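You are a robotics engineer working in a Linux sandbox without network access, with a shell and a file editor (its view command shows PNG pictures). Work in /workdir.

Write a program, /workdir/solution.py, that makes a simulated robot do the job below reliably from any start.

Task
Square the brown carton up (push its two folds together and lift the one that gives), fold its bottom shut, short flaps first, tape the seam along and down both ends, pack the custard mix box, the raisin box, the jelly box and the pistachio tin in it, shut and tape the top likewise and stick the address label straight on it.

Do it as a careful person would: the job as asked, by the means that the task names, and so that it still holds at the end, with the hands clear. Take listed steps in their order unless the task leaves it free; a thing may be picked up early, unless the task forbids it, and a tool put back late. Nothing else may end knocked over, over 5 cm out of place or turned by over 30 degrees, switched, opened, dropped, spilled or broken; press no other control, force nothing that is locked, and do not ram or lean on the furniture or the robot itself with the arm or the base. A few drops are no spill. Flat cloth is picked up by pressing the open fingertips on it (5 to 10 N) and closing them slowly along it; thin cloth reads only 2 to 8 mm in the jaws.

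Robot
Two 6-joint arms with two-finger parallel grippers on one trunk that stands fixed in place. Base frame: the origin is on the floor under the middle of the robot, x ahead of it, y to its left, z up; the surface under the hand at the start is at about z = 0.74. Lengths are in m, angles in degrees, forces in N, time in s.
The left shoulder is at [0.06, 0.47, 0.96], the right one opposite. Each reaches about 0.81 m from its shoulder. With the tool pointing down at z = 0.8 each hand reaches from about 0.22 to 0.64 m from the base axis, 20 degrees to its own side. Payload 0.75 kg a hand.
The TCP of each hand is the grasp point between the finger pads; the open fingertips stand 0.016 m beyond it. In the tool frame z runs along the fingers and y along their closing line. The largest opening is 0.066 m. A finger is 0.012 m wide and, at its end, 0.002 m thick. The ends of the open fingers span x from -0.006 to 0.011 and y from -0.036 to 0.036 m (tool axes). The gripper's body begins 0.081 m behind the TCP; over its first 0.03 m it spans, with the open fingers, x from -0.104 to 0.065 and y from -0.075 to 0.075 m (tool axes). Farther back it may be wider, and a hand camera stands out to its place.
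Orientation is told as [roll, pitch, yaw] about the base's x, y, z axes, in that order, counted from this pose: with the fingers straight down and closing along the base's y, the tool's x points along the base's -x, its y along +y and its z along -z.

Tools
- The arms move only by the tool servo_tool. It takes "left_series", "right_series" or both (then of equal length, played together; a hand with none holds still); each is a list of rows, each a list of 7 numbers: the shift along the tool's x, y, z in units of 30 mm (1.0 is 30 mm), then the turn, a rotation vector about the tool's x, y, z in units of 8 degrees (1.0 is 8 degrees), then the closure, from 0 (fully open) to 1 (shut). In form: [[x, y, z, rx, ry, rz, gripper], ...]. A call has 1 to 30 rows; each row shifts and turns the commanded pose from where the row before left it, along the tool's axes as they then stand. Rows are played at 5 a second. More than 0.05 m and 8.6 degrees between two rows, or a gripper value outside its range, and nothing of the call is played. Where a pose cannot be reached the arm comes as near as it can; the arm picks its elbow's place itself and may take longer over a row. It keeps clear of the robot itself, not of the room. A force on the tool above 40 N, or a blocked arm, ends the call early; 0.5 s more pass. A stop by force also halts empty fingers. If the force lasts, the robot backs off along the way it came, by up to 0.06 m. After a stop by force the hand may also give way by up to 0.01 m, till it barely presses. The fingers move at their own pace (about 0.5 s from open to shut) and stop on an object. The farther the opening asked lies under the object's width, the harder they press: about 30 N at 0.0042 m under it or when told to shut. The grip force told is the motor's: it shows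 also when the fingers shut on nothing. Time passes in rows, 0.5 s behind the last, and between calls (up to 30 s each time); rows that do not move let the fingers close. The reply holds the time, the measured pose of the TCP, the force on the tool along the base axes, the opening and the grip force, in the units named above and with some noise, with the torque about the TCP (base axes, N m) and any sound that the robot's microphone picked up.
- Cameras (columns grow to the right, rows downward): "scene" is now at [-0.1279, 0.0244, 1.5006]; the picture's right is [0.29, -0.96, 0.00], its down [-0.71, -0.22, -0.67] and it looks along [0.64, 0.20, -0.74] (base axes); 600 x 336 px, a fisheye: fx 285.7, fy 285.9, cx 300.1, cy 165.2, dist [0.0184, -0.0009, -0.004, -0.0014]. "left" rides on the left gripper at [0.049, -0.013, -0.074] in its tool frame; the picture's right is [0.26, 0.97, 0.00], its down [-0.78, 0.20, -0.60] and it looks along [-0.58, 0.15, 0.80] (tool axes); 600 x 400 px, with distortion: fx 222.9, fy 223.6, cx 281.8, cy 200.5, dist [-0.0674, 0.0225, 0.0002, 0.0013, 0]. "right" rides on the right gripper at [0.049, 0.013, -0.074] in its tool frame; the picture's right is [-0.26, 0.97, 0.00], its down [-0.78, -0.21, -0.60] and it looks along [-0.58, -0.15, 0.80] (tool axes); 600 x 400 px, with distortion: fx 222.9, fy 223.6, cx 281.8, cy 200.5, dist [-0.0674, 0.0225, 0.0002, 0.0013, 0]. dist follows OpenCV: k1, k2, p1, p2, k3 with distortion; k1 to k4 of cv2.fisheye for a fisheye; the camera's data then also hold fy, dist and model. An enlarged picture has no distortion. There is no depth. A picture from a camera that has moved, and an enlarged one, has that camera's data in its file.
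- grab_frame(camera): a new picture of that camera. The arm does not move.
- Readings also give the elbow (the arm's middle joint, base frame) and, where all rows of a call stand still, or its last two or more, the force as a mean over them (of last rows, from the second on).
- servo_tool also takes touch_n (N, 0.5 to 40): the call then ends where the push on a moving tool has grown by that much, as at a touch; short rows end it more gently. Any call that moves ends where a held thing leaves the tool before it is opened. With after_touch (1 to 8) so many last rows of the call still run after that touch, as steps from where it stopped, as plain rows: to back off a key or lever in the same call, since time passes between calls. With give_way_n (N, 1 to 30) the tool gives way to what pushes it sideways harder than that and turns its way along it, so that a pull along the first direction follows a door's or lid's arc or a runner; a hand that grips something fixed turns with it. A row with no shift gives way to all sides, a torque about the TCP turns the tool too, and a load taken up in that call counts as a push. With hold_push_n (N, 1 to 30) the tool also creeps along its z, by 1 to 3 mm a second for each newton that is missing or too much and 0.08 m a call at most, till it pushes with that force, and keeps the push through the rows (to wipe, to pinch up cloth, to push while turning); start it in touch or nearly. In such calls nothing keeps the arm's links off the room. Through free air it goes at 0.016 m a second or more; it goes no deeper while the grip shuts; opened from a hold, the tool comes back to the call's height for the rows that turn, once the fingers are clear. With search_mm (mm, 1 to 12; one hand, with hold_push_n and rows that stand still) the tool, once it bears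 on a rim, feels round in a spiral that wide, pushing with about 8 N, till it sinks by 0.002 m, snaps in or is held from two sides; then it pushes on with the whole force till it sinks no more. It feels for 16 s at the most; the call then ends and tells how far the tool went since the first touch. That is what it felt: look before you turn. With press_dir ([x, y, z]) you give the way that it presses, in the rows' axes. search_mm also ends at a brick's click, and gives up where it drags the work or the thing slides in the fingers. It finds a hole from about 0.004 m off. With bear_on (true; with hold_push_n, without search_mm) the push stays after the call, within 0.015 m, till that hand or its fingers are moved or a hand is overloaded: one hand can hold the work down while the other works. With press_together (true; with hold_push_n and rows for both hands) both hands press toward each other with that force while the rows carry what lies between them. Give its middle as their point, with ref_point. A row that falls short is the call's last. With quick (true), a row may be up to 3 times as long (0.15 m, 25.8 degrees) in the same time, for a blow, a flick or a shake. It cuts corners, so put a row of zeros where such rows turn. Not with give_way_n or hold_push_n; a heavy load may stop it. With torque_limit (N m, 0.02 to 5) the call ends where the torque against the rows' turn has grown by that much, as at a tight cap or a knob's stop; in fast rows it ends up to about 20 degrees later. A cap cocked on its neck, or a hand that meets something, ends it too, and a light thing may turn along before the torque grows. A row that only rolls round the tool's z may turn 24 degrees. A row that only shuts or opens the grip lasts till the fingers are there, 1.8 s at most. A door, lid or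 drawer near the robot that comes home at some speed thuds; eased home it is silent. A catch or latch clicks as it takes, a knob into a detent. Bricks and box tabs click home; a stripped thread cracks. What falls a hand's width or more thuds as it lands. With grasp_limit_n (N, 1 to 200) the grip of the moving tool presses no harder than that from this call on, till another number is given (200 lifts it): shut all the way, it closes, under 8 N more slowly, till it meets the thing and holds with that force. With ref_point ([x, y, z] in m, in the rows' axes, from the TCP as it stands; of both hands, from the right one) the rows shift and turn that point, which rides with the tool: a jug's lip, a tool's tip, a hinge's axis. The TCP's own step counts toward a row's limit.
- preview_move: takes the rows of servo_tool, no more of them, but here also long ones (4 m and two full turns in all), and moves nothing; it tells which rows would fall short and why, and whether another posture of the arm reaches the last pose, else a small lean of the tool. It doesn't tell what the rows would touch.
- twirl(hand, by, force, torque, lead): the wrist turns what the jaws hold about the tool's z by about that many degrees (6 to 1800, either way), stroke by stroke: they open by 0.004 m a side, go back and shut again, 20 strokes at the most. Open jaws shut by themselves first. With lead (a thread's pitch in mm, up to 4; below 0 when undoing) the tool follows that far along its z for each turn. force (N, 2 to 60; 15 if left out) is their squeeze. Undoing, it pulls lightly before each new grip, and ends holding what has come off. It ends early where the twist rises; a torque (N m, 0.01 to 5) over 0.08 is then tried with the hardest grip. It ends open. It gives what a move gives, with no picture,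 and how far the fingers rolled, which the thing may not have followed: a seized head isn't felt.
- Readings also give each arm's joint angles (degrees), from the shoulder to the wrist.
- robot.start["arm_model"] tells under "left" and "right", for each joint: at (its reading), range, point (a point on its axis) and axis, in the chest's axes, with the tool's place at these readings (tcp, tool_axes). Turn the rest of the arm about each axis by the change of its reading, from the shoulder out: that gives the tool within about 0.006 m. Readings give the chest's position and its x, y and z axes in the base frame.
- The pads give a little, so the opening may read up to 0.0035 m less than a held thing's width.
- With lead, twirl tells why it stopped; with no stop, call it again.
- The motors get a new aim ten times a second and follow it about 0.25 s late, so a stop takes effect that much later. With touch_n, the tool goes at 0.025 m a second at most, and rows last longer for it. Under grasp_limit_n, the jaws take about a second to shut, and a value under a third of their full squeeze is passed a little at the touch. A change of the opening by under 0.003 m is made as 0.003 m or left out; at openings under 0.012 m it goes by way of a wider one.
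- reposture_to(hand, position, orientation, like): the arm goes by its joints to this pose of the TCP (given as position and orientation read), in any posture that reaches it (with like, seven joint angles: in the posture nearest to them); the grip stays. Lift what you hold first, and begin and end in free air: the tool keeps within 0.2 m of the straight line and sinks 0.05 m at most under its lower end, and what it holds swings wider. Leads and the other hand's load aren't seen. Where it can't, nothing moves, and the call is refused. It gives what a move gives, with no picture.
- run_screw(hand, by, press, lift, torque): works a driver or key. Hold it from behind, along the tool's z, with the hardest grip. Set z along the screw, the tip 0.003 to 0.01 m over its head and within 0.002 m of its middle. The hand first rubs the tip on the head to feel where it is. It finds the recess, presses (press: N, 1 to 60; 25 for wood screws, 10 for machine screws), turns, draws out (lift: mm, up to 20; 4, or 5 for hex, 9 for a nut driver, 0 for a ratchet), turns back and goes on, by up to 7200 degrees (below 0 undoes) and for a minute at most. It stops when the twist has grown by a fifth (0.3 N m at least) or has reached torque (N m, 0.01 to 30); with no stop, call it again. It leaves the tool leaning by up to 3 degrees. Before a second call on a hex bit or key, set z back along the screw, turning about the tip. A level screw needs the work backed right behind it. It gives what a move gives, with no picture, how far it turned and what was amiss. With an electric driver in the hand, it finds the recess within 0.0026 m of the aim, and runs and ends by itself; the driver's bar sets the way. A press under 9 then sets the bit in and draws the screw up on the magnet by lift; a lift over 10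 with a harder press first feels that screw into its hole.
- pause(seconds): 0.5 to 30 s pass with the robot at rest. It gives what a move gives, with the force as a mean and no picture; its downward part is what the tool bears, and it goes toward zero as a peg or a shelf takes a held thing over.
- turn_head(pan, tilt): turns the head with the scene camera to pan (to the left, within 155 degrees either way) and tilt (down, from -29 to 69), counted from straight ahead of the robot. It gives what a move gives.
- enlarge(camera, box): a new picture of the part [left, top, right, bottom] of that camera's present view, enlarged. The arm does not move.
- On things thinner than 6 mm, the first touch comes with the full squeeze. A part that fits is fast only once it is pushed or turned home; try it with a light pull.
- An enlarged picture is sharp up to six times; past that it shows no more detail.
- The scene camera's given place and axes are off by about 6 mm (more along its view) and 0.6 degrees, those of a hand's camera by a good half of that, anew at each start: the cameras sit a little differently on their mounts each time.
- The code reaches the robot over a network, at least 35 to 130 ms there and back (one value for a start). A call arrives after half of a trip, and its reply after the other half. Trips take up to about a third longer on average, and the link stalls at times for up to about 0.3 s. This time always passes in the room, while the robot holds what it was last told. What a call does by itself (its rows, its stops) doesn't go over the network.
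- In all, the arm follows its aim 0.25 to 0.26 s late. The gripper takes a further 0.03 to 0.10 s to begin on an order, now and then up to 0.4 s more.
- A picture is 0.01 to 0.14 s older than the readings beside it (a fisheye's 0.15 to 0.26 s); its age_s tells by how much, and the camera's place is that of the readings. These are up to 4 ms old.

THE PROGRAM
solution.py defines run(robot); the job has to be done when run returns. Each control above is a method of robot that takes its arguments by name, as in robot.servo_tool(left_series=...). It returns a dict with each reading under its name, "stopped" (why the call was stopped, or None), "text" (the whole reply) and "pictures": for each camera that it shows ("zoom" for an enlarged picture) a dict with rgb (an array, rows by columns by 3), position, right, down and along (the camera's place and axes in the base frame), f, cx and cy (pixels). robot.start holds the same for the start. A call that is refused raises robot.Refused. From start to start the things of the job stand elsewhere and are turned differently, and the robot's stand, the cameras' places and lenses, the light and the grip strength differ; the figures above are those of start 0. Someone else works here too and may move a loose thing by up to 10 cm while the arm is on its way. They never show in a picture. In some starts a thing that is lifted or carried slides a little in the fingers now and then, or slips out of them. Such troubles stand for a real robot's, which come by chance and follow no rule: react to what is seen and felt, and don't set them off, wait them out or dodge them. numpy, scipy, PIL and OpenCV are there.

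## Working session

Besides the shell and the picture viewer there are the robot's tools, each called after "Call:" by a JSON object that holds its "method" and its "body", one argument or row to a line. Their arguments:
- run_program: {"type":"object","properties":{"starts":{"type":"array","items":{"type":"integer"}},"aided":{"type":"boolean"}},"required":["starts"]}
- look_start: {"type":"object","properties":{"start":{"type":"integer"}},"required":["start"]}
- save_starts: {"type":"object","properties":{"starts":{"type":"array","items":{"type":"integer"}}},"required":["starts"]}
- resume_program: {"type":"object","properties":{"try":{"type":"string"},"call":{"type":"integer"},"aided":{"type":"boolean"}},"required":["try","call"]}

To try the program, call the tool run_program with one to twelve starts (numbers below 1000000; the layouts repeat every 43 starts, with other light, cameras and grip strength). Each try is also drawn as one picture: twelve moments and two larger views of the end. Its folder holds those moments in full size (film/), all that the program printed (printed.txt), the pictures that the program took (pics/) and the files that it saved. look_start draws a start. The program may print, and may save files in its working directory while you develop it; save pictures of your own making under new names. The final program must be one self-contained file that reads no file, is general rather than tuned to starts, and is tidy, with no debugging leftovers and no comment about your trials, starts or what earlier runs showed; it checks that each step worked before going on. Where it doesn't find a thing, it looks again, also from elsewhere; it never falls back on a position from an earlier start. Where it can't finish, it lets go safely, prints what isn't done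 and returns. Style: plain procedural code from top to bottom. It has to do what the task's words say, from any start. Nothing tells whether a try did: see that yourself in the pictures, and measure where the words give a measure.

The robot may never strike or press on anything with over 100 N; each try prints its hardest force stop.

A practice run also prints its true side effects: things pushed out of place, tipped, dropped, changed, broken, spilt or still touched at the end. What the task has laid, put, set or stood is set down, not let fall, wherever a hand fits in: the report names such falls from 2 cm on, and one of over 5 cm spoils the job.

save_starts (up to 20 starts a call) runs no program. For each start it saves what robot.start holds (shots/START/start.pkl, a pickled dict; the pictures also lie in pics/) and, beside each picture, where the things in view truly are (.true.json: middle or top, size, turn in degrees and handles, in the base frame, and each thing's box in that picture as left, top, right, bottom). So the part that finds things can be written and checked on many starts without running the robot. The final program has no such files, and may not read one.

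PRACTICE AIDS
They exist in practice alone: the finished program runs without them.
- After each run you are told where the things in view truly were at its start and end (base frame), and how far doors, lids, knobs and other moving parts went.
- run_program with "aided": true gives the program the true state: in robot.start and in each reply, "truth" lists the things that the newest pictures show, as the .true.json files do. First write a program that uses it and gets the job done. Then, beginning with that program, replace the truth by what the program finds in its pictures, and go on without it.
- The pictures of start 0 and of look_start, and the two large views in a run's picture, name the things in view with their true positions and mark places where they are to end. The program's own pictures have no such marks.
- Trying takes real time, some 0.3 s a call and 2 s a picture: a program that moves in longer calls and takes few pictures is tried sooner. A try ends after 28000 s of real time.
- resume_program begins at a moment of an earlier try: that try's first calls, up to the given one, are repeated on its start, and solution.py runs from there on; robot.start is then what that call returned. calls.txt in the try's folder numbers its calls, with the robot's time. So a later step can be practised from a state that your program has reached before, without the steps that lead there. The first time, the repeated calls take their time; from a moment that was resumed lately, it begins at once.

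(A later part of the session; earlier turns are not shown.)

```bash
cd /workdir && ls && wc -l s/*.py && cat s/10_base.py
```

```text
b.py
cal.py
clean.py
col.py
dbg.py
dl.py
dry.py
ed.py
head.txt
hv.sh
keep
l.sh
last.sh
lastpics.sh
lastview.sh
lay.py
layouts.pkl
ll.sh
m.sh
montage.py
old
ortho.py
pics
rd.py
rp.py
runs
s
s_101
shots
show.sh
sm.sh
solution.py
start0
sweep.py
t.py
t_cal.py
t_cal2.py
t_cal3.py
t_cal4.py
t_dim.py
t_s.py
tail.py
tapepics.py
tapestat.py
v
vz.py
wallstat.py
x
   423 s/10_base.py
   257 s/20_vision.py
   167 s/25_survey.py
    50 s/27_room.py
   461 s/30_carton.py
   275 s/40_tape.py
   170 s/50_pack.py
   117 s/60_label.py
   211 s/70_job.py
  2131 total
import cv2
import numpy as np
from scipy import ndimage, optimize
from scipy.spatial.transform import Rotation

X, Y, Z = np.eye(3)
HANDS = ('left', 'right')
SIDE = {'left': 1, 'right': -1}
TABLE = 0.74

state = {}
arms = {}


# ---------------------------------------------------------------- geometry

def vec(*values):
    return np.array(values, float)


def unit(v):
    return v / np.linalg.norm(v)


def sin(degrees):
    return np.sin(np.radians(degrees))


def cos(degrees):
    return np.cos(np.radians(degrees))


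def rot(axis, degrees):
    return Rotation.from_rotvec(unit(axis) * np.radians(degrees)).as_matrix()


def rotvec(matrix):
    return np.degrees(Rotation.from_matrix(matrix).as_rotvec())


def heading(v):
    return np.degrees(np.arctan2(v[1], v[0]))


def wrap(degrees, period=360):
    return (degrees + period / 2) % period - period / 2


def tool_axes(z, x):
    """Tool axes with the fingers along z and the camera's side towards x."""
    z = unit(z)
    x = unit(x - z * (z @ x))
    return np.column_stack([x, np.cross(z, x), z])


# ---------------------------------------------------------------- arm model
# A pose is (place of the fingertips, tool axes).

DOWN = np.diag([-1.0, 1.0, -1.0])
UPPER_ARM, FOREARM, HAND, TIP = 0.3059, 0.3, 0.2157, 0.016
JOINT_LOW = vec(-172, -102, 5, -172, -103, -172)
JOINT_HIGH = vec(172, 68, 175, 172, 124, 172)
JOINT_LAG = vec(0.1, 0.66, 0.37, 0.2, 0.22, 0.15)
JOINT_STIFFNESS = vec(68, 240, 220, 55, 70, 10)
OUTLINE = np.array([(x, side * y, z) for side in (-1, 1) for x, y, z in (
    (0, 0.036, 0), (0.066, 0.025, -0.086), (0.066, 0.025, -0.116), (0, 0.08, -0.097), (0, 0.08, -0.141),
    (-0.106, 0.025, -0.097), (-0.106, 0.025, -0.166), (0.03, 0.03, -0.25), (-0.03, 0.03, -0.25))])


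def shoulder(hand):
    return vec(0.06, 0.47 * SIDE[hand], 0.96)


def joint_signs(hand):
    return vec(-SIDE[hand], 1, 1, -SIDE[hand], 1, -SIDE[hand])


def chain(hand, joints):
    """Pose, joint axes and points on those axes at these joint angles."""
    q = joints * joint_signs(hand)
    waist = rot(Z, q[0])
    elbow = shoulder(hand) + waist @ rot(Y, q[1] + 11.31) @ Z * UPPER_ARM
    forearm = waist @ rot(Y, q[1] + q[2] - 90)
    wrist = elbow + forearm @ X * FOREARM
    bent = forearm @ rot(X, q[3]) @ rot(Y, q[4])
    axes = np.array([Z, waist @ Y, waist @ Y, forearm @ X, bent @ Y, bent @ X])
    points = np.array([shoulder(hand), shoulder(hand), elbow, wrist, wrist, wrist])
    pose = (wrist + bent @ X * HAND, bent @ rot(X, q[5]) @ rot(Y, -90) @ DOWN)
    return pose, axes * joint_signs(hand)[:, None], points


def flip(joints):
    """The same pose with the wrist bent the other way."""
    return joints * vec(1, 1, 1, 1, -1, 1) + vec(0, 0, 0, 180, 0, 180)


def solve(hand, pose, near=None):
    """Joint angles for a pose: nearest to `near`, else with the wrist bent down."""
    wrist = pose[0] - HAND * pose[1][:, 2] - shoulder(hand)
    out, far = np.hypot(wrist[0], wrist[1]), np.linalg.norm(wrist)
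    if far > UPPER_ARM + FOREARM - 0.004:
        return None
    lean = np.arctan2(out, wrist[2]) - np.arccos(
        (UPPER_ARM ** 2 + far ** 2 - FOREARM ** 2) / (2 * UPPER_ARM * far))
    pitch = np.degrees(np.arctan2(UPPER_ARM * np.cos(lean) - wrist[2], out - UPPER_ARM * np.sin(lean)))
    lift = np.degrees(lean) - 11.31
    rest = (rot(Z, heading(wrist)) @ rot(Y, pitch)).T @ pose[1] @ DOWN @ rot(Y, 90)
    roll, bend, twist = Rotation.from_matrix(rest).as_euler('XYX', degrees=True)
    q = vec(heading(wrist), lift, pitch + 90 - lift, roll, bend, twist) * joint_signs(hand)
    if near is None:
        return q
    return min((near + wrap(c - near) for c in (q, flip(q))), key=lambda c: np.abs(c - near).sum())


def allowed(joints):
    return joints is not None and (joints > JOINT_LOW).all() and (joints < JOINT_HIGH).all()


def in_reach(hand, point, axes, held=np.zeros(3), reach=0.582):
    """The pose that brings the fingertips, or a held point, there; the hand leans towards its shoulder as far as that takes."""
    back, arm = shoulder(hand) - point, held + Z * HAND
    for lean in range(46):
        leant = rot(np.cross(back, axes @ arm), lean) @ axes
        if np.linalg.norm(back + leant @ arm) < reach:
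            break
    return point - leant @ held, leant


# ---------------------------------------------------------------- moving

def note(reply):
    state.update(reply=reply, heard=state['heard'] + reply.get('heard', ''))
    return reply


def told_joints(hand):
    return np.delete(state['reply'][hand + '_joint angles'], 2)


def told_pose(hand):
    axes = Rotation.from_euler('xyz', state['reply'][hand + '_orientation'], degrees=True).as_matrix() @ DOWN
    return vec(*state['reply'][hand + '_position']) + axes[:, 2] * TIP, axes


def corrected(hand, pose, joints, offset):
    """Where a pose that rides on the hand truly is, when the joints stand off their readings by `offset`."""
    (told, told_axes), (true, true_axes) = chain(hand, joints)[0], chain(hand, joints + offset)[0]
    turn = true_axes @ told_axes.T
    return true + turn @ (pose[0] - told), turn @ pose[1]


def read_joints(hand):
    return told_joints(hand) + arms[hand]['offset']


def read_pose(hand):
    return corrected(hand, told_pose(hand), told_joints(hand), arms[hand]['offset'])


def read_gap(hand):
    return state['reply'][hand + '_finger_gap']


def aim_at_reading(hand):
    arms[hand].update(aim=read_pose(hand), joints=read_joints(hand), way=np.zeros(6), push=np.zeros(3))


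def rest_at_reading(hand):
    """After a stop, the robot counts its rows from the measured pose."""
    aim_at_reading(hand)
    arms[hand]['sent'] = told_pose(hand)


def wake_up(robot):
    state.update(robot=robot, heard='', heap=(np.zeros(3), 0, 0), guesses=[], label=None, board=None, tried_folds=False,
                 dropped=set(), on_side=set(), stacks={-1: 0, 1: 0}, strips=[],
                 mounts={camera: np.zeros(6) for camera in HANDS + ('scene',)})
    note(robot.start)
    for hand in HANDS:
        arms[hand] = {'grip': 0.0, 'sag': vec(0, -0.3, 0.05, 0, -0.14, 0), 'push': np.zeros(3),
                      'point': np.zeros(3), 'load': np.zeros((1, 3)), 'offset': np.zeros(6), 'holds': None}
        rest_at_reading(hand)


def step_count(a, b, speed, turn):
    steps = max(np.linalg.norm(b[0] - a[0]) / speed, np.linalg.norm(rotvec(a[1].T @ b[1])) / turn)
    return max(1, int(np.ceil(steps - 1e-6)))


def between(a, b, share):
    turn = Rotation.from_rotvec(np.radians(rotvec(a[1].T @ b[1])) * share).as_matrix()
    return a[0] + (b[0] - a[0]) * share, a[1] @ turn


def row_between(a, b, grip):
    shift = (b[0] - b[1][:, 2] * TIP) - (a[0] - a[1][:, 2] * TIP)
    return [float(v) for v in (*(a[1].T @ shift / 0.03), *(rotvec(a[1].T @ b[1]) / 8), grip)]


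def commands(hand, path, push):
    """Poses that lead the soft, sticking joints along the path while the tip pushes."""
    arm = arms[hand]
    joints, way, poses = arm['joints'], arm['way'].copy(), []
    mark = read_joints(hand) if not arm['push'].any() and not push.any() else joints
    for count, pose in enumerate(path, 1):
        joints = solve(hand, pose, joints)
        if not allowed(joints):
            raise RuntimeError(f'the {hand} hand cannot reach {np.round(pose[0], 3)}')
        moving = np.abs(joints - mark) > 0.15
        way, mark = np.where(moving, np.sign(joints - mark), way), np.where(moving, joints, mark)
        _, axes, points = chain(hand, joints)
        force = arm['push'] + (push - arm['push']) * count / len(path)
        give = np.degrees(np.cross(axes, pose[0] + pose[1] @ arm['point'] - points) @ force / JOINT_STIFFNESS)
        poses.append(chain(hand, joints - arm['offset'] + way * JOINT_LAG + arm['sag'] + give)[0])
    return poses, joints, way


def play(paths, free=True, push=None, **options):
    """Plays one pose a row, and tells whether it got through untouched. In free air the lag is learned as sag."""
    push = {hand: (push or {}).get(hand, np.zeros(3)) for hand in paths}
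    plans = {hand: commands(hand, paths[hand], push[hand]) for hand in paths}
    sent = {hand: [arms[hand]['sent']] for hand in paths}
    for stage in zip(*(plans[hand][0] for hand in paths)):
        steps = max(step_count(sent[hand][-1], goal, 0.046, 8.4) for hand, goal in zip(paths, stage))
        for hand, goal in zip(paths, stage):
            sent[hand] += [between(sent[hand][-1], goal, k / steps) for k in range(1, steps + 1)]
    for first in range(0, len(sent[hand]) - 1, 30):
        poses = {hand: sent[hand][first:first + 31] for hand in paths}
        series = {hand + '_series': [row_between(a, b, arms[hand]['grip']) for a, b in zip(part, part[1:])]
                  for hand, part in poses.items()}
        stopped = note(state['robot'].servo_tool(**series, **options))['stopped']
        if not stopped and any('out of reach' in key for key in state['reply']):
            rest = skip_ahead(paths, push)
            return not rest[hand] or play(rest, free, push, **options)
        for hand, part in poses.items():
            arms[hand]['sent'] = part[-1]
            if stopped:
                rest_at_reading(hand)
            if stopped and "on the row's line" in stopped:
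                way = unit(part[-1][0] - part[0][0])
                arms[hand]['sent'] = (part[0][0] + way * (way @ (told_pose(hand)[0] - part[0][0])), part[-1][1])
                return False
        if stopped:
            raise RuntimeError(f'a move was {stopped}')
    for hand in paths:
        arm = arms[hand]
        arm.update(aim=paths[hand][-1], joints=plans[hand][1], way=plans[hand][2], push=push[hand])
        lag = arm['joints'] - read_joints(hand)
        if free and not push[hand].any() and np.abs(lag).max() < 6:
            arm['sag'] = arm['sag'] + 0.8 * np.clip(lag, -2.5, 2.5)
    return True


def skip_ahead(paths, push):
    """Takes the arms by their joints past a row that a straight wrist has not followed. Gives the rest of the paths."""
    misses = sum(np.array([step_count(read_pose(hand), pose, 0.003, 0.7) for pose in paths[hand]]) for hand in paths)
    done = misses.argmin() + 3
    for hand in paths:
        reposture(hand, commands(hand, paths[hand][:done], push[hand])[1])
    return {hand: paths[hand][done:] for hand in paths}


def as_lists(left, right):
    goals = {hand: goal for hand, goal in zip(HANDS, (left, right)) if goal is not None}
    goals = {hand: goal if isinstance(goal, list) else [goal] for hand, goal in goals.items()}
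    longest = max(len(goal) for goal in goals.values())
    return {hand: goal + goal[-1:] * (longest - len(goal)) for hand, goal in goals.items()}


def move(left=None, right=None, speed=0.03, turn=7, wait=1, **options):
    """Straight lines through the given poses; speed and turn are per row."""
    goals = as_lists(left, right)
    paths = {hand: [arms[hand]['aim']] for hand in goals}
    for stage in zip(*goals.values()):
        steps = max(step_count(paths[hand][-1], goal, speed, turn) for hand, goal in zip(goals, stage))
        for hand, goal in zip(goals, stage):
            start = paths[hand][-1]
            paths[hand] += [between(start, goal, k / steps) for k in range(1, steps + 1)]
    return play({hand: path[1:] + path[-1:] * wait for hand, path in paths.items()}, **options)


def approach(hand, pose):
    """Goes there gently, and tells whether it got through untouched. Joints that turn round feel like a touch at first."""
    start = arms[hand]['aim']
    move(**{hand: between(start, pose, min(0.5, 0.01 / np.linalg.norm(pose[0] - start[0])))}, speed=0.006, wait=0)
    return move(**{hand: pose}, speed=0.006, touch_n=9)


def clears(hand, joints):
    """Whether the hand and its load pass over the things on the table."""
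    place, axes = chain(hand, joints)[0]
    points = place + np.vstack([OUTLINE, arms[hand]['load']]) @ axes.T
    middle, radius, top = state['heap']
    near = np.linalg.norm((points - middle)[:, :2], axis=1) < radius
    return (points[:, 2] > TABLE + np.where(near, max(top + 0.025, 0.11), 0.11)).all()


def swing(left=None, right=None, turn=7, wait=1, flipped=(), **options):
    """Even joint motion to the given poses: up, over the things on the table and down."""
    goals = {hand: goal for hand, goal in zip(HANDS, (left, right)) if goal is not None}
    ends, paths = {}, {}
    for hand, goal in goals.items():
        end = solve(hand, goal)
        ends[hand] = wrap(flip(end)) if hand in flipped and end is not None else end
        if not allowed(ends[hand]):
            raise RuntimeError(f'the {hand} hand cannot reach {np.round(goal[0], 3)}')
    steps = max(max(step_count(arms[hand]['aim'], goal, 0.03, turn),
                    int(np.abs(ends[hand] - arms[hand]['joints']).max() / turn) + 1) for hand, goal in goals.items())
    lift = vec(0, -1.5, 0, 0, 0, 0)
    for hand in goals:
        line = np.linspace(arms[hand]['joints'], ends[hand], steps + 1)
        need = np.array([next((k for k in range(30) if clears(hand, q + lift * k) or not allowed(q + lift * (k + 1))), 30)
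                         for q in line])
        need = (need[None] - np.abs(np.arange(steps + 1)[None] - np.arange(steps + 1)[:, None])).max(1)
        route = [line[0] + lift * k for k in range(2, need[0], 2)] + list(line + need[:, None] * lift)
        paths[hand] = [chain(hand, q)[0] for q in route + [line[-1] + lift * k for k in range(need[-1] - 1, -1, -2)]]
        paths[hand].append(goals[hand])
    longest = max(len(path) for path in paths.values()) + wait - 1
    play({hand: path + path[-1:] * (longest - len(path)) for hand, path in paths.items()}, **options)
    for hand in goals:
        if np.abs(read_joints(hand) - ends[hand]).max() > 45:
            reposture(hand, ends[hand])


def reposture(hand, joints):
    told = joints - arms[hand]['offset']
    place, axes = chain(hand, told)[0]
    note(state['robot'].reposture_to(
        hand=hand, position=(place - axes[:, 2] * TIP).tolist(), like=np.insert(told, 2, 0).tolist(),
        orientation=Rotation.from_matrix(axes @ DOWN).as_euler('xyz', degrees=True).tolist()))
    arms[hand].update(aim=chain(hand, joints)[0], sent=(place, axes), joints=joints, way=np.zeros(6))


def shifted(hand, shift):
    return in_reach(hand, arms[hand]['aim'][0] + shift, arms[hand]['aim'][1], reach=0.596)


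def settle(*hands):
    """Takes out what is left of the lag, in free air."""
    for _ in range(2):
        late = [h for h in hands if np.linalg.norm(read_pose(h)[0] - arms[h]['aim'][0]) > 0.002]
        if late:
            move(**{hand: arms[hand]['aim'] for hand in late})


def jaws(left=None, right=None, **options):
    """Sets the closure, 0 open to 1 shut, and leaves the arms as they are."""
    series = {}
    for hand, closure in zip(HANDS, (left, right)):
        if closure is not None:
            arms[hand]['grip'] = float(closure)
            series[hand + '_series'] = [[0.0] * 6 + [float(closure)]]
    if note(state['robot'].servo_tool(**series, **options))['stopped']:
        for name in series:
            rest_at_reading(name.split('_')[0])


def release(hand, closure=0):
    jaws(**{hand: closure})
    arms[hand].update(holds=None, point=np.zeros(3), load=np.zeros((1, 3)))


def pause(seconds):
    note(state['robot'].pause(seconds=seconds))


# ---------------------------------------------------------------- cameras

def turn_head(pan, tilt):
    note(state['robot'].turn_head(pan=float(pan), tilt=float(tilt)))


def placed(picture, mount, offset=None):
    """The picture with its camera where it truly is; a mount is a shift and a turn in the camera's own axes."""
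    pose = picture['told']
    if picture['camera'] in HANDS:
        pose = corrected(picture['camera'], pose, picture['joints'], offset)
    frame = pose[1] @ picture['frame']
    axes = frame @ Rotation.from_rotvec(np.radians(mount[3:])).as_matrix() @ frame.T @ pose[1]
    return dict(picture, position=pose[0] + frame @ mount[:3], right=axes[:, 0], down=axes[:, 1], along=axes[:, 2])


def received(picture, camera, whole=None):
    axes = np.column_stack([picture['right'], picture['down'], picture['along']])
    axes = Rotation.from_matrix(axes).as_matrix()
    picture = dict(picture, camera=camera, told=(vec(*picture['position']), axes),
                   frame=np.eye(3) if whole is None else axes.T @ whole['told'][1],
                   joints=told_joints(camera) if camera in HANDS else None)
    picture = placed(picture, state['mounts'][camera], arms[camera]['offset'] if camera in HANDS else None)
    return develop(picture, None if whole is None else whole['white'])


def grab(camera):
    return received(state['robot'].grab_frame(camera=camera)['pictures'][camera], camera)


def project(picture, points):
    offset = np.asarray(points) - picture['position']
    x, y, z = offset @ picture['right'], offset @ picture['down'], offset @ picture['along']
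    k = picture.get('dist')
    if picture.get('model') == 'fisheye':
        radius = np.hypot(x, y) + 1e-12
        angle = np.arctan2(radius, z)
        scale = angle * np.polyval([k[3], k[2], k[1], k[0], 1], angle ** 2) / radius
        a, b = x * scale, y * scale
    else:
        a, b = x / np.maximum(z, 1e-3), y / np.maximum(z, 1e-3)
        if picture.get('model') == 'radial':
            r2 = np.minimum(a * a + b * b, 6)
            scale = np.polyval([k[4], k[1], k[0], 1], r2)
            a, b = (a * scale + 2 * k[2] * a * b + k[3] * (r2 + 2 * a * a),
                    b * scale + k[2] * (r2 + 2 * b * b) + 2 * k[3] * a * b)
    return np.stack([picture['cx'] + picture['f'] * a, picture['cy'] + picture.get('fy', picture['f']) * b], -1)


def enlarge(picture, point, radius):
    """A sharper picture of what lies within that radius of a point."""
    height, width = picture['rgb'].shape[:2]
    half = np.clip(radius * picture['f'] / np.linalg.norm(point - picture['position']), 20, height / 2 - 1)
    u, v = np.clip(project(picture, point), half, (width - half, height - half))
    box = [int(u - half), int(v - half), int(u + half), int(v + half)]
    zoom = state['robot'].enlarge(camera=picture['camera'], box=box)['pictures']['zoom']
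    return received(zoom, picture['camera'], picture)
```

```bash
cd /workdir && cat s/20_vision.py s/25_survey.py
```

```text
# ---------------------------------------------------------------- seeing
# A shape is a list of (colour, corners) pairs, each a convex solid.

HUES = {'brown': (67, 13, 0.24), 'yellow': (82, 9, 0.6), 'red': (36, 12, 0.45), 'orange': (67, 12, 0.62),
        'green': (150, 32, 0.16), 'purple': (-31, 35, 0.14)}
TURNS = np.arange(-42, 43, 6)


def in_view(picture, points):
    height, width = picture['rgb'].shape[:2]
    pixels = project(picture, points)
    offset = points - picture['position']
    ahead = offset @ picture['along'] > 0.25 * np.linalg.norm(offset, axis=-1)
    return pixels, ahead & (pixels > 0).all(-1) & (pixels < (width - 1, height - 1)).all(-1)


def sample(image, pixels):
    flat = pixels.reshape(-1, 2)
    return ndimage.map_coordinates(image, [flat[:, 1], flat[:, 0]], order=1, cval=np.nan).reshape(pixels.shape[:-1])


def table_colour(picture):
    grid = np.stack(np.meshgrid(np.arange(0.22, 0.62, 0.01), np.arange(-0.55, 0.45, 0.01), [TABLE]), -1).reshape(-1, 3)
    pixels, seen = in_view(picture, grid)
    if seen.sum() < 40:
        return vec(215, 182, 146)
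    colours = picture['rgb'][pixels[seen, 1].astype(int), pixels[seen, 0].astype(int)].astype(float)
    return np.median(colours[colours.min(1) >= 0.8 * np.percentile(colours.min(1), 95)], 0)


def develop(picture, white=None):
    """Adds hue, saturation and brightness, all counted from the colour of the table."""
    picture = dict(picture, white=table_colour(picture) if white is None else white)
    light = cv2.GaussianBlur(picture['rgb'].astype(np.float32), (0, 0), 0.7) / picture['white'].astype(np.float32)
    red, green, blue = np.moveaxis(np.log(light + 0.04), -1, 0)
    a, b = (red - green) / 2 ** 0.5, (red + green - 2 * blue) / 6 ** 0.5
    picture.update(hue=np.degrees(np.arctan2(b, a)), saturation=np.hypot(a, b), value=light.max(-1), pale=light.min(-1))
    return picture


def likeness(picture, colour):
    """How much each pixel looks like that colour, 0 to 1."""
    if colour == 'white':
        return np.clip(picture['pale'] / 0.3 - 1, 0, 1) * np.clip(2 - picture['saturation'] / 0.11, 0, 1)
    if colour == 'edge':
        slope = ndimage.gaussian_gradient_magnitude(np.log(picture['value'] + 0.03), 1.2)
        return np.clip(slope / 0.012 - 0.25, 0, 1) * np.clip(2 - ndimage.maximum_filter(picture['saturation'], 7) / 0.15, 0, 1)
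    if colour not in picture:
        hue, spread, strength = HUES[colour]
        picture[colour] = (np.clip(2 - np.abs(wrap(picture['hue'] - hue)) / spread * 1.2, 0, 1)
                           * np.clip(picture['saturation'] / strength * 1.3 - 0.55, 0, 1)
                           * np.clip(picture['value'] / 0.06 - 1, 0, 1))
        if colour == 'brown':
            picture[colour] *= np.clip((0.75 - picture['saturation']) / 0.1, 0, 1)
    return picture[colour]


def block(middle, along, size):
    """Corners of an upright block with its top's middle at that point."""
    return np.array([middle + along * size[0] * a + np.cross(along, Z) * size[1] * b - Z * size[2] * c
                     for a in (-0.5, 0.5) for b in (-0.5, 0.5) for c in (0, 1)])


def drum(middle, axis, radius, length):
    """Corners of a cylinder that reaches from that point against its axis."""
    spoke = unit(np.cross(axis, vec(0.6, 0.7, 0.4))) * radius
    ring = np.array([middle + spoke * cos(a) + np.cross(axis, spoke) * sin(a) for a in range(0, 360, 15)])
    return np.vstack([ring, ring - axis * length])


def contour(picture, shape, spacing):
    """Points along the shape's outline, as (solid, corner, next corner, share), with their outward normals."""
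    hulls, found, normals = [], [], []
    for _, corners in shape:
        offset = corners - picture['position']
        flat = np.stack([offset @ picture['right'], offset @ picture['down']], -1)
        flat = (flat / np.maximum(offset @ picture['along'], 0.01)[:, None] * picture['f']).astype(np.float32)
        hulls.append((flat, cv2.convexHull(flat, returnPoints=False)[:, 0]))
    for number, (flat, order) in enumerate(hulls):
        corners = shape[number][1]
        for i, j in zip(order, np.roll(order, -1)):
            count = min(40, max(1, int(np.linalg.norm(flat[j] - flat[i]) / spacing)))
            shares = (np.arange(count) + 0.5) / count
            points = corners[i] + shares[:, None] * (corners[j] - corners[i])
            pixels, seen = in_view(picture, points)
            way = project(picture, points + (corners[j] - corners[i]) * 0.01) - pixels
            normal = way[:, ::-1] * (1, -1) / (np.linalg.norm(way, axis=1, keepdims=True) + 1e-9)
            depths = (corners[[i, j]] - picture['position']) @ picture['along']
            for share, out, inside in zip(shares, normal, seen):
                k = share * depths[1] / (depths[0] + share * (depths[1] - depths[0]))
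                spot = tuple(map(float, flat[i] + k * (flat[j] - flat[i]) + out * 2))
                if inside and not any(cv2.pointPolygonTest(other[hull], spot, False) > 0
                                      for n, (other, hull) in enumerate(hulls) if n != number):
                    found.append((number, i, j, share))
                    normals.append(out)
    return found, np.array(normals).reshape(-1, 2)


def contour_points(shape, found):
    first = np.cumsum([0] + [len(corners) for _, corners in shape])
    corners = np.vstack([corners for _, corners in shape])
    number, i, j = np.array(found)[:, :3].astype(int).T
    share = np.array(found)[:, 3:]
    return corners[first[number] + i] * (1 - share) + corners[first[number] + j] * share


def match_edges(picture, shape, reach):
    """For each point of the outline, the nearby pixel where the shape's colour ends."""
    depth = np.linalg.norm(shape[0][1].mean(0) - picture['position'])
    found, normals = contour(picture, shape, max(2.5, 0.004 * picture['f'] / depth))
    if not found:
        return [], normals, normals, 0
    points = contour_points(shape, found)
    pixels = project(picture, points)
    scale = picture['f'] / np.linalg.norm(points - picture['position'], axis=1)
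    reach = np.maximum(2.0, reach * scale)
    steps = np.arange(-np.ceil(reach.max()) - 4, np.ceil(reach.max()) + 4.1, 0.5)
    lines = pixels[:, None] + normals[:, None] * steps[:, None]
    profiles = np.zeros(lines.shape[:2])
    for number, (colour, _) in enumerate(shape):
        mine = np.array([entry[0] == number for entry in found])
        profiles[mine] = sample(likeness(picture, colour), lines[mine])
    fall = -ndimage.gaussian_filter1d(profiles, 2.4, order=1, mode='nearest') * 6
    score = np.nan_to_num(fall) * (np.abs(steps) <= reach[:, None]) * (1 - 0.3 * np.abs(steps) / reach[:, None])
    best = np.clip(score.argmax(1), 1, len(steps) - 8)
    rows = np.arange(len(found))
    before, peak, after = (np.nan_to_num(fall[rows, best + k]) for k in (-1, 0, 1))
    offset = steps[best] + 0.25 * np.clip((after - before) / np.maximum(2 * peak - before - after, 1e-6), -1, 1)
    dark = picture.get('dark', 0.3)    # What is darker is taken for a robot arm in front of the shape.
    lit = sample(picture['value'], lines[rows, best + 7]) > dark
    hidden = ~(sample(picture['value'], pixels + normals * 3) > dark)
    if shape[0][0] == 'white':
        lit, hidden = True, ~(sample(picture['value'], pixels - normals * 3) > dark)
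    good = (peak > 0.35) & lit
    return ([entry for entry, keep in zip(found, good) if keep], (normals / np.hypot(0.8, 0.0011 * scale)[:, None])[good],
            (pixels + normals * offset[:, None])[good], int((good | ~hidden).sum()))


def fit(scene, guess, spread, reaches=(0.02, 0.012, 0.006, 0.004)):
    """Moves the numbers of a scene, a function that gives (picture, shape) pairs, till the outlines fit.

    Gives the numbers, and the share and the count of the outline's visible points that lie on an edge.
    """
    guess, spread = np.array(guess, float), np.array(spread, float)
    numbers, close, visible = guess, 0, 1
    for reach in reaches:
        matches = [match_edges(picture, shape, reach) for picture, shape in scene(numbers)]

        def misses(values):
            return np.concatenate([np.zeros(0)] + [
                ((project(picture, contour_points(shape, found)) - targets) * normals).sum(1)
                for (picture, shape), (found, normals, targets, _) in zip(scene(values), matches) if found])

        now = misses(numbers)
        slopes = np.column_stack([(misses(numbers + step * 0.01) - now) / 0.01 for step in np.diag(spread)])
        for _ in range(5):
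            weights = 0.3 / (1 + (now / (reach * 200)) ** 2)
            step = np.linalg.solve(slopes.T @ (slopes * weights[:, None]) + np.eye(len(guess)),
                                   slopes.T @ (now * weights) + (numbers - guess) / spread)
            numbers = numbers - step * spread
            now = misses(numbers)
        close, visible = int((np.abs(now) < 1.5).sum()), max(1, sum(match[3] for match in matches))
    return numbers, close / visible, close


def search(picture, shape_at, middle, reach, headings):
    """The places within reach where the shape's colours fill its outline best, one for each heading, best first."""
    eye, found = picture['position'], []
    corners = np.vstack([corners for _, corners in shape_at(vec(*middle[:2], headings[0]))])
    level, size = corners[:, 2].mean(), np.linalg.norm(corners[:, :2] - middle[:2], axis=1).max() * 1.7
    cell = max(size / 45, reach / 120)
    half, span = int(size / cell), int(reach / cell)
    marks = np.arange(-half - span, half + span + 1) * cell
    grid = np.stack(np.meshgrid(middle[0] + marks, middle[1] + marks, [level], indexing='ij'), -1)[:, :, 0]
    pixels, seen = in_view(picture, grid)
    within = (np.linalg.norm(grid[..., :2] - middle[:2], axis=-1) < reach) & (np.abs(grid[..., 0] - 0.42) < 0.23)
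    plans = {}
    for angle in headings:
        masks, scores = {}, 0
        for colour, corners in shape_at(vec(*middle[:2], angle)):
            cast = eye[:2] + (corners - eye)[:, :2] * (level - eye[2]) / (corners[:, 2:] - eye[2])
            cells = np.round((cast - middle[:2])[:, ::-1] / cell + half).astype(np.int32)
            cv2.fillConvexPoly(masks.setdefault(colour, np.zeros((2 * half + 1,) * 2, np.float32)), cv2.convexHull(cells), 1)
        for colour, mask in masks.items():
            if colour not in plans:
                plans[colour] = (np.nan_to_num(sample(likeness(picture, colour), pixels)) * seen).astype(np.float32)
            ring = cv2.dilate(mask, np.ones((9, 9))) - np.max(list(masks.values()), 0)
            ring = np.maximum(ring, 0)
            scores = scores + cv2.filter2D(plans[colour], -1, mask / mask.sum() - 0.7 * ring / ring.sum()) / len(masks)
        best = np.unravel_index(np.where(within, scores, -1).argmax(), scores.shape)
        found.append((scores[best], vec(*grid[best][:2], angle)))
    return sorted(found, key=lambda entry: -entry[0])


def spot(picture, shape_at, middle, reach, headings):
    """Where the shape roughly is in this picture, or None."""
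    for _ in range(2):
        score, middle = search(picture, shape_at, middle, reach, headings)[0]
        reach = min(reach, 0.05)
    return middle if score > 0.15 else None


def close_up(picture, shape):
    corners = np.vstack([corners for _, corners in shape])
    middle = (corners.min(0) + corners.max(0)) / 2
    return enlarge(picture, middle, np.linalg.norm(corners - middle, axis=1).max() + 0.03)


def measure(pictures, shape_at, guess, spread, reaches=(0.014, 0.008, 0.005, 0.003)):
    return fit(lambda numbers: [(picture, shape_at(numbers)) for picture in pictures], guess, spread, reaches)


def match(camera, shape_at, guess, spread, reach, headings):
    """The numbers of a shape, which begin with its place, from one new picture, and how well they fit."""
    picture = grab(camera)
    place = spot(picture, lambda place: shape_at(np.append(place, guess[3:])), guess, reach, headings)
    if place is None:
        return guess, 0
    guess = np.append(place, guess[3:])
    if camera == 'scene':
        picture = close_up(picture, shape_at(guess))
    numbers, share, count = measure([picture], shape_at, guess, spread)
    seen(picture, shape_at, numbers, share, count)
    return numbers, share * (count > 10)


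def sight(camera, shape_at, guess, spread, reach, headings, least=0.4):
    """As `match`, but only the numbers, and None if the shape isn't seen well."""
    numbers, share = match(camera, shape_at, guess, spread, reach, headings)
    return numbers if share > least else None


def find(what, shape_at, guess, spread=(0.01, 0.01, 5), reach=0.13, headings=None, least=0.4):
    """Looks with the head; if that fails, again with the arms aside, and then with a hand's camera."""
    headings = guess[2] + TURNS if headings is None else headings
    numbers = sight('scene', shape_at, guess, spread, reach, headings, least)
    if numbers is None:
        park(*[hand for hand in HANDS if not arms[hand]['holds']])
        numbers = sight('scene', shape_at, guess, spread, reach + 0.08, headings, least)
    for hand in HANDS[::1 if guess[1] > 0 else -1]:
        if numbers is None and not arms[hand]['holds']:
            point = vec(guess[0], guess[1], TABLE + 0.05)
            view = looking_at(hand, point, unit(shoulder(hand) - point + Z * 0.9), 0.4, point - shoulder(hand))
            if allowed(solve(hand, view)):
                swing(**{hand: view}, wait=3)
                numbers = sight(hand, shape_at, guess, spread, reach, headings, least + 0.2)
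                park(hand)
    if numbers is None:
        raise RuntimeError(f'the {what} is not to be seen')
    return numbers


def looking_at(hand, point, back, distance, side):
    """The pose whose camera looks at a point from the direction `back`, with the camera's side towards `side`."""
    camera, view = vec(0.049, -0.013 * SIDE[hand], -0.074 - TIP), vec(-0.58, 0.15 * SIDE[hand], 0.8)
    axes = tool_axes(-back, side) @ tool_axes(view, X).T
    return point + unit(back) * distance - axes @ camera, axes
# ---------------------------------------------------------------- the things and the first survey
# A place on the table is (x, y, heading).

GOODS = {'custard mix box': ('yellow', (0.095, 0.052, 0.042)), 'pistachio tin': ('green', (0.055, 0.055, 0.043)),
         'jelly box': ('red', (0.078, 0.05, 0.028)), 'raisin box': ('purple', (0.072, 0.046, 0.03))}
BOARD, BOARD_SIZE = TABLE + 0.01, (0.24, 0.21)
PARKED = {'left': (vec(0.33, 0.5, 1.0), DOWN), 'right': (vec(0.3, -0.64, 1.0), DOWN)}


def park(*hands):
    swing(**{hand: PARKED[hand] for hand in hands})


def frame_at(place, height=TABLE):
    """Middle and lengthwise direction of a thing at that place."""
    return vec(place[0], place[1], height), vec(cos(place[2]), sin(place[2]), 0)


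def goods_size(name):
    """Length, width and height of a thing as it lies."""
    return vec(*GOODS[name][1])[[0, 2, 1] if name in state['on_side'] else [0, 1, 2]]


def goods_shape(name, place, foot):
    colour, size = GOODS[name][0], goods_size(name)
    top, along = frame_at(place, foot + size[2])
    lit = size - vec(0.0008, 0.0008, 0.002)
    return [(colour, drum(top, Z, lit[0] / 2 - 0.001, lit[2] - 0.001) if 'tin' in name else block(top, along, lit))]


def flat_shape(place):
    """The place is the middle between the two folds of the flat carton, and its heading points to the left one.

    A fourth number tells by what angle the tube has risen.
    """
    middle, along = frame_at(place)
    angle = place[3] if len(place) > 3 else 2
    back, up = 0.15 * cos(angle), 0.15 * sin(angle)
    panels = [(0.13, (-0.03, 0.004), (0.179, 0.004)), (0.127, (0.18 - back, 0.005 + up), (0.179, 0.005)),
              (0.13, (-0.032 - back, 0.006 + up), (0.18 - back, 0.007 + up)), (0.127, (-0.03, 0.002), (-0.032 - back, 0.002 + up))]
    return [('brown', np.array([middle + along * u + np.cross(along, Z) * v + Z * z for u, z in ends for v in (-half, half)]))
            for half, *ends in panels[:len(place)]]


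def board_shape(place):
    """The four edges of the board that the goods stand on."""
    middle, along = frame_at(place, BOARD - 0.002)
    return [('edge', block(middle + way * side * length / 2, np.cross(way, Z), (width, 0.006, 0.006)))
            for way, (length, width) in ((along, BOARD_SIZE), (np.cross(along, Z), BOARD_SIZE[::-1])) for side in (-1, 1)]


def gun_shape(middle, axes, hub=False):
    """The handle and the roll of tape, or only the red hub of that."""
    x, y, z = axes.T
    handle = np.array([middle + x * a + y * b + z * c
                       for a in (-0.1525, -0.0255) for b in (-0.0273, -0.0066) for c in (-0.014, 0.016)])
    colour, radius, width = ('red', 0.036, 0.0005) if hub else ('orange', 0.0525, 0.0485)
    return [(colour, drum(middle + x * 0.0364 + y * 0.0096 + z * 0.027, z, radius, width)), ('red', handle)]


def lying_gun(place):
    return gun_shape(vec(place[0], place[1], TABLE + 0.029), rot(Z, place[2]))


def survey_poses(hand, targets, count):
    """Poses that look at the targets from postures as unlike each other as may be."""
    options = []
    for target in targets:
        for bearing in range(0, 360, 45):
            for rise in (45, 72):
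                for roll in range(20, 360, 60):
                    pose = looking_at(hand, target, rot(Z, bearing) @ (X * cos(rise) + Z * sin(rise)), 0.28, rot(Z, roll) @ X)
                    q = solve(hand, pose)
                    if (allowed(q) and 28 < q[4] < 112 and 40 < q[2] < 135 and np.abs(q[[3, 5]]).max() < 130
                            and 0.22 < pose[0][0] < 0.52 and clears(hand, q)):
                        options.append((q * (2, 2, 2, 1, 1, 0.6), pose))
    chosen = [min(options, key=lambda option: option[0][3] ** 2 + option[0][5] ** 2)]
    while len(chosen) < count:
        chosen.append(max(options, key=lambda option: min(np.linalg.norm(option[0] - q) for q, _ in chosen)))
    return [pose for _, pose in sorted(chosen, key=lambda option: option[0][5])]


def shape_of(name, place):
    if name in GOODS:
        return goods_shape(name, place, BOARD)
    return flat_shape(place) if name == 'carton' else lying_gun(place)


def find_thing(name, near=None):
    """Place of a thing as it lies at the start, sought near its last place or over its part of the table."""
    region, reach, headings = {'carton': ((0.4, -0.15, 90), 0.3, range(0, 180, 6)),
                               'tape gun': ((0.45, -0.52, 0), 0.3, range(0, 360, 10))
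                               }.get(name, ((0.38, 0.2, 0), 0.33, range(0, 180, 10)))
    guess, reach = (vec(*region), reach) if near is None else (near, 0.13)
    return find(name, lambda place: shape_of(name, place), guess, reach=reach, headings=headings)


def calibrate(pictures, places):
    """Finds how the joints and the cameras stand off their readings, and with that the places of the things."""
    def unpack(numbers):
        return (dict(zip(HANDS, numbers[:12].reshape(2, 6))), dict(zip(HANDS + ('scene',), numbers[12:30].reshape(3, 6))),
                dict(zip(places, numbers[30:].reshape(-1, 3))))

    def scene(numbers):
        offsets, mounts, spots = unpack(numbers)
        shape = [solid for name, place in spots.items() for solid in shape_of(name, place)]
        return [(placed(p, mounts[p['camera']], offsets.get(p['camera'])), shape) for p in pictures]

    guess = np.concatenate([np.zeros(30)] + list(places.values()))
    spread = ([0.4, 0.4, 0.4, 1, 1.5, 3.5] * 2 + ([0.002] * 3 + [0.3] * 3) * 2 + [0.005] * 3 + [0.5] * 3
              + [0.01, 0.01, 5] * len(places))
    numbers, share, _ = fit(scene, guess, spread, (0.025, 0.02, 0.012, 0.008, 0.005, 0.004))
    return unpack(numbers), share


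def table_goes_on(start, way, width):
    """How far the table goes on from a point in that direction, seen over that width to either side."""
    picture, steps = grab('scene'), np.arange(0, 0.2, 0.002)
    grid = start + way * steps[:, None, None] + np.cross(Z, way) * np.arange(-width, width, 0.01)[:, None]
    bright = np.nanpercentile(sample(picture['pale'], project(picture, grid)), 80, axis=1) > 0.65
    return steps[max(np.cumprod(bright).sum() - 1, 0)]


def off_edge(place):
    """The place, moved ahead along the left arm's reach where the table stands far off."""
    return np.append(place[:2] + vec(1, 0.7) * np.clip(state['edge'] - 0.255, 0, 0.07), place[2:])


def survey():
    """Finds the things, and looks at them with both hands to learn where the hands truly are."""
    park(*HANDS)
    turn_head(-4, 52)
    state['edge'] = 0.4 - table_goes_on(vec(0.4, -0.1, TABLE), -X, 0.4)
    print('edge', state['edge'])
    places = {name: find_thing(name) for name in (*GOODS, 'carton', 'tape gun')}
    for _ in range(3):
        goods = vec(*np.mean([places[name][:2] for name in GOODS], 0), BOARD + 0.02)
        carton, gun = frame_at(places['carton'])[0], frame_at(places['tape gun'], TABLE + 0.03)[0]
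        pictures = []
        for hand, targets in (('left', [goods, (goods + carton) / 2]), ('right', [carton, gun, (goods + carton) / 2])):
            for pose in survey_poses(hand, targets, 7):
                swing(**{hand: pose}, wait=3)
                pictures.append(grab(hand))
            park(hand)
        whole = grab('scene')
        pictures += [enlarge(whole, goods, 0.19), enlarge(whole, carton, 0.24), enlarge(whole, gun, 0.19)]
        moved = [name for name in places if not lies_at(pictures[-3:], shape_of(name, places[name]))]
        places.update({name: find_thing(name, places[name]) for name in moved})
        if moved:
            continue
        (offsets, mounts, spots), share = calibrate(pictures, places)
        print('CAL', share, offsets, mounts)
        if share > 0.55:
            state.update(mounts=mounts, places=spots, goods={name: np.append(spots[name], BOARD) for name in GOODS})
            for hand in HANDS:
                arms[hand].update(offset=offsets[hand], joints=arms[hand]['joints'] + offsets[hand])
                arms[hand]['aim'] = chain(hand, arms[hand]['joints'])[0]
            return
    raise RuntimeError('the pictures of the hands and the head do not agree')


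def lies_at(pictures, shape, least=0.35):
    """Whether the pictures show the shape where it is thought to be."""
    shift, share, count = measure(pictures, lambda shift: [(colour, corners + vec(*shift, 0)) for colour, corners in shape],
                                  (0, 0), (0.005, 0.005), (0.006, 0.004))
    print('  lies', np.round(shift * 1000, 1), round(share, 2), count)
    return share > least and count > 10 and np.linalg.norm(shift) < 0.004
```

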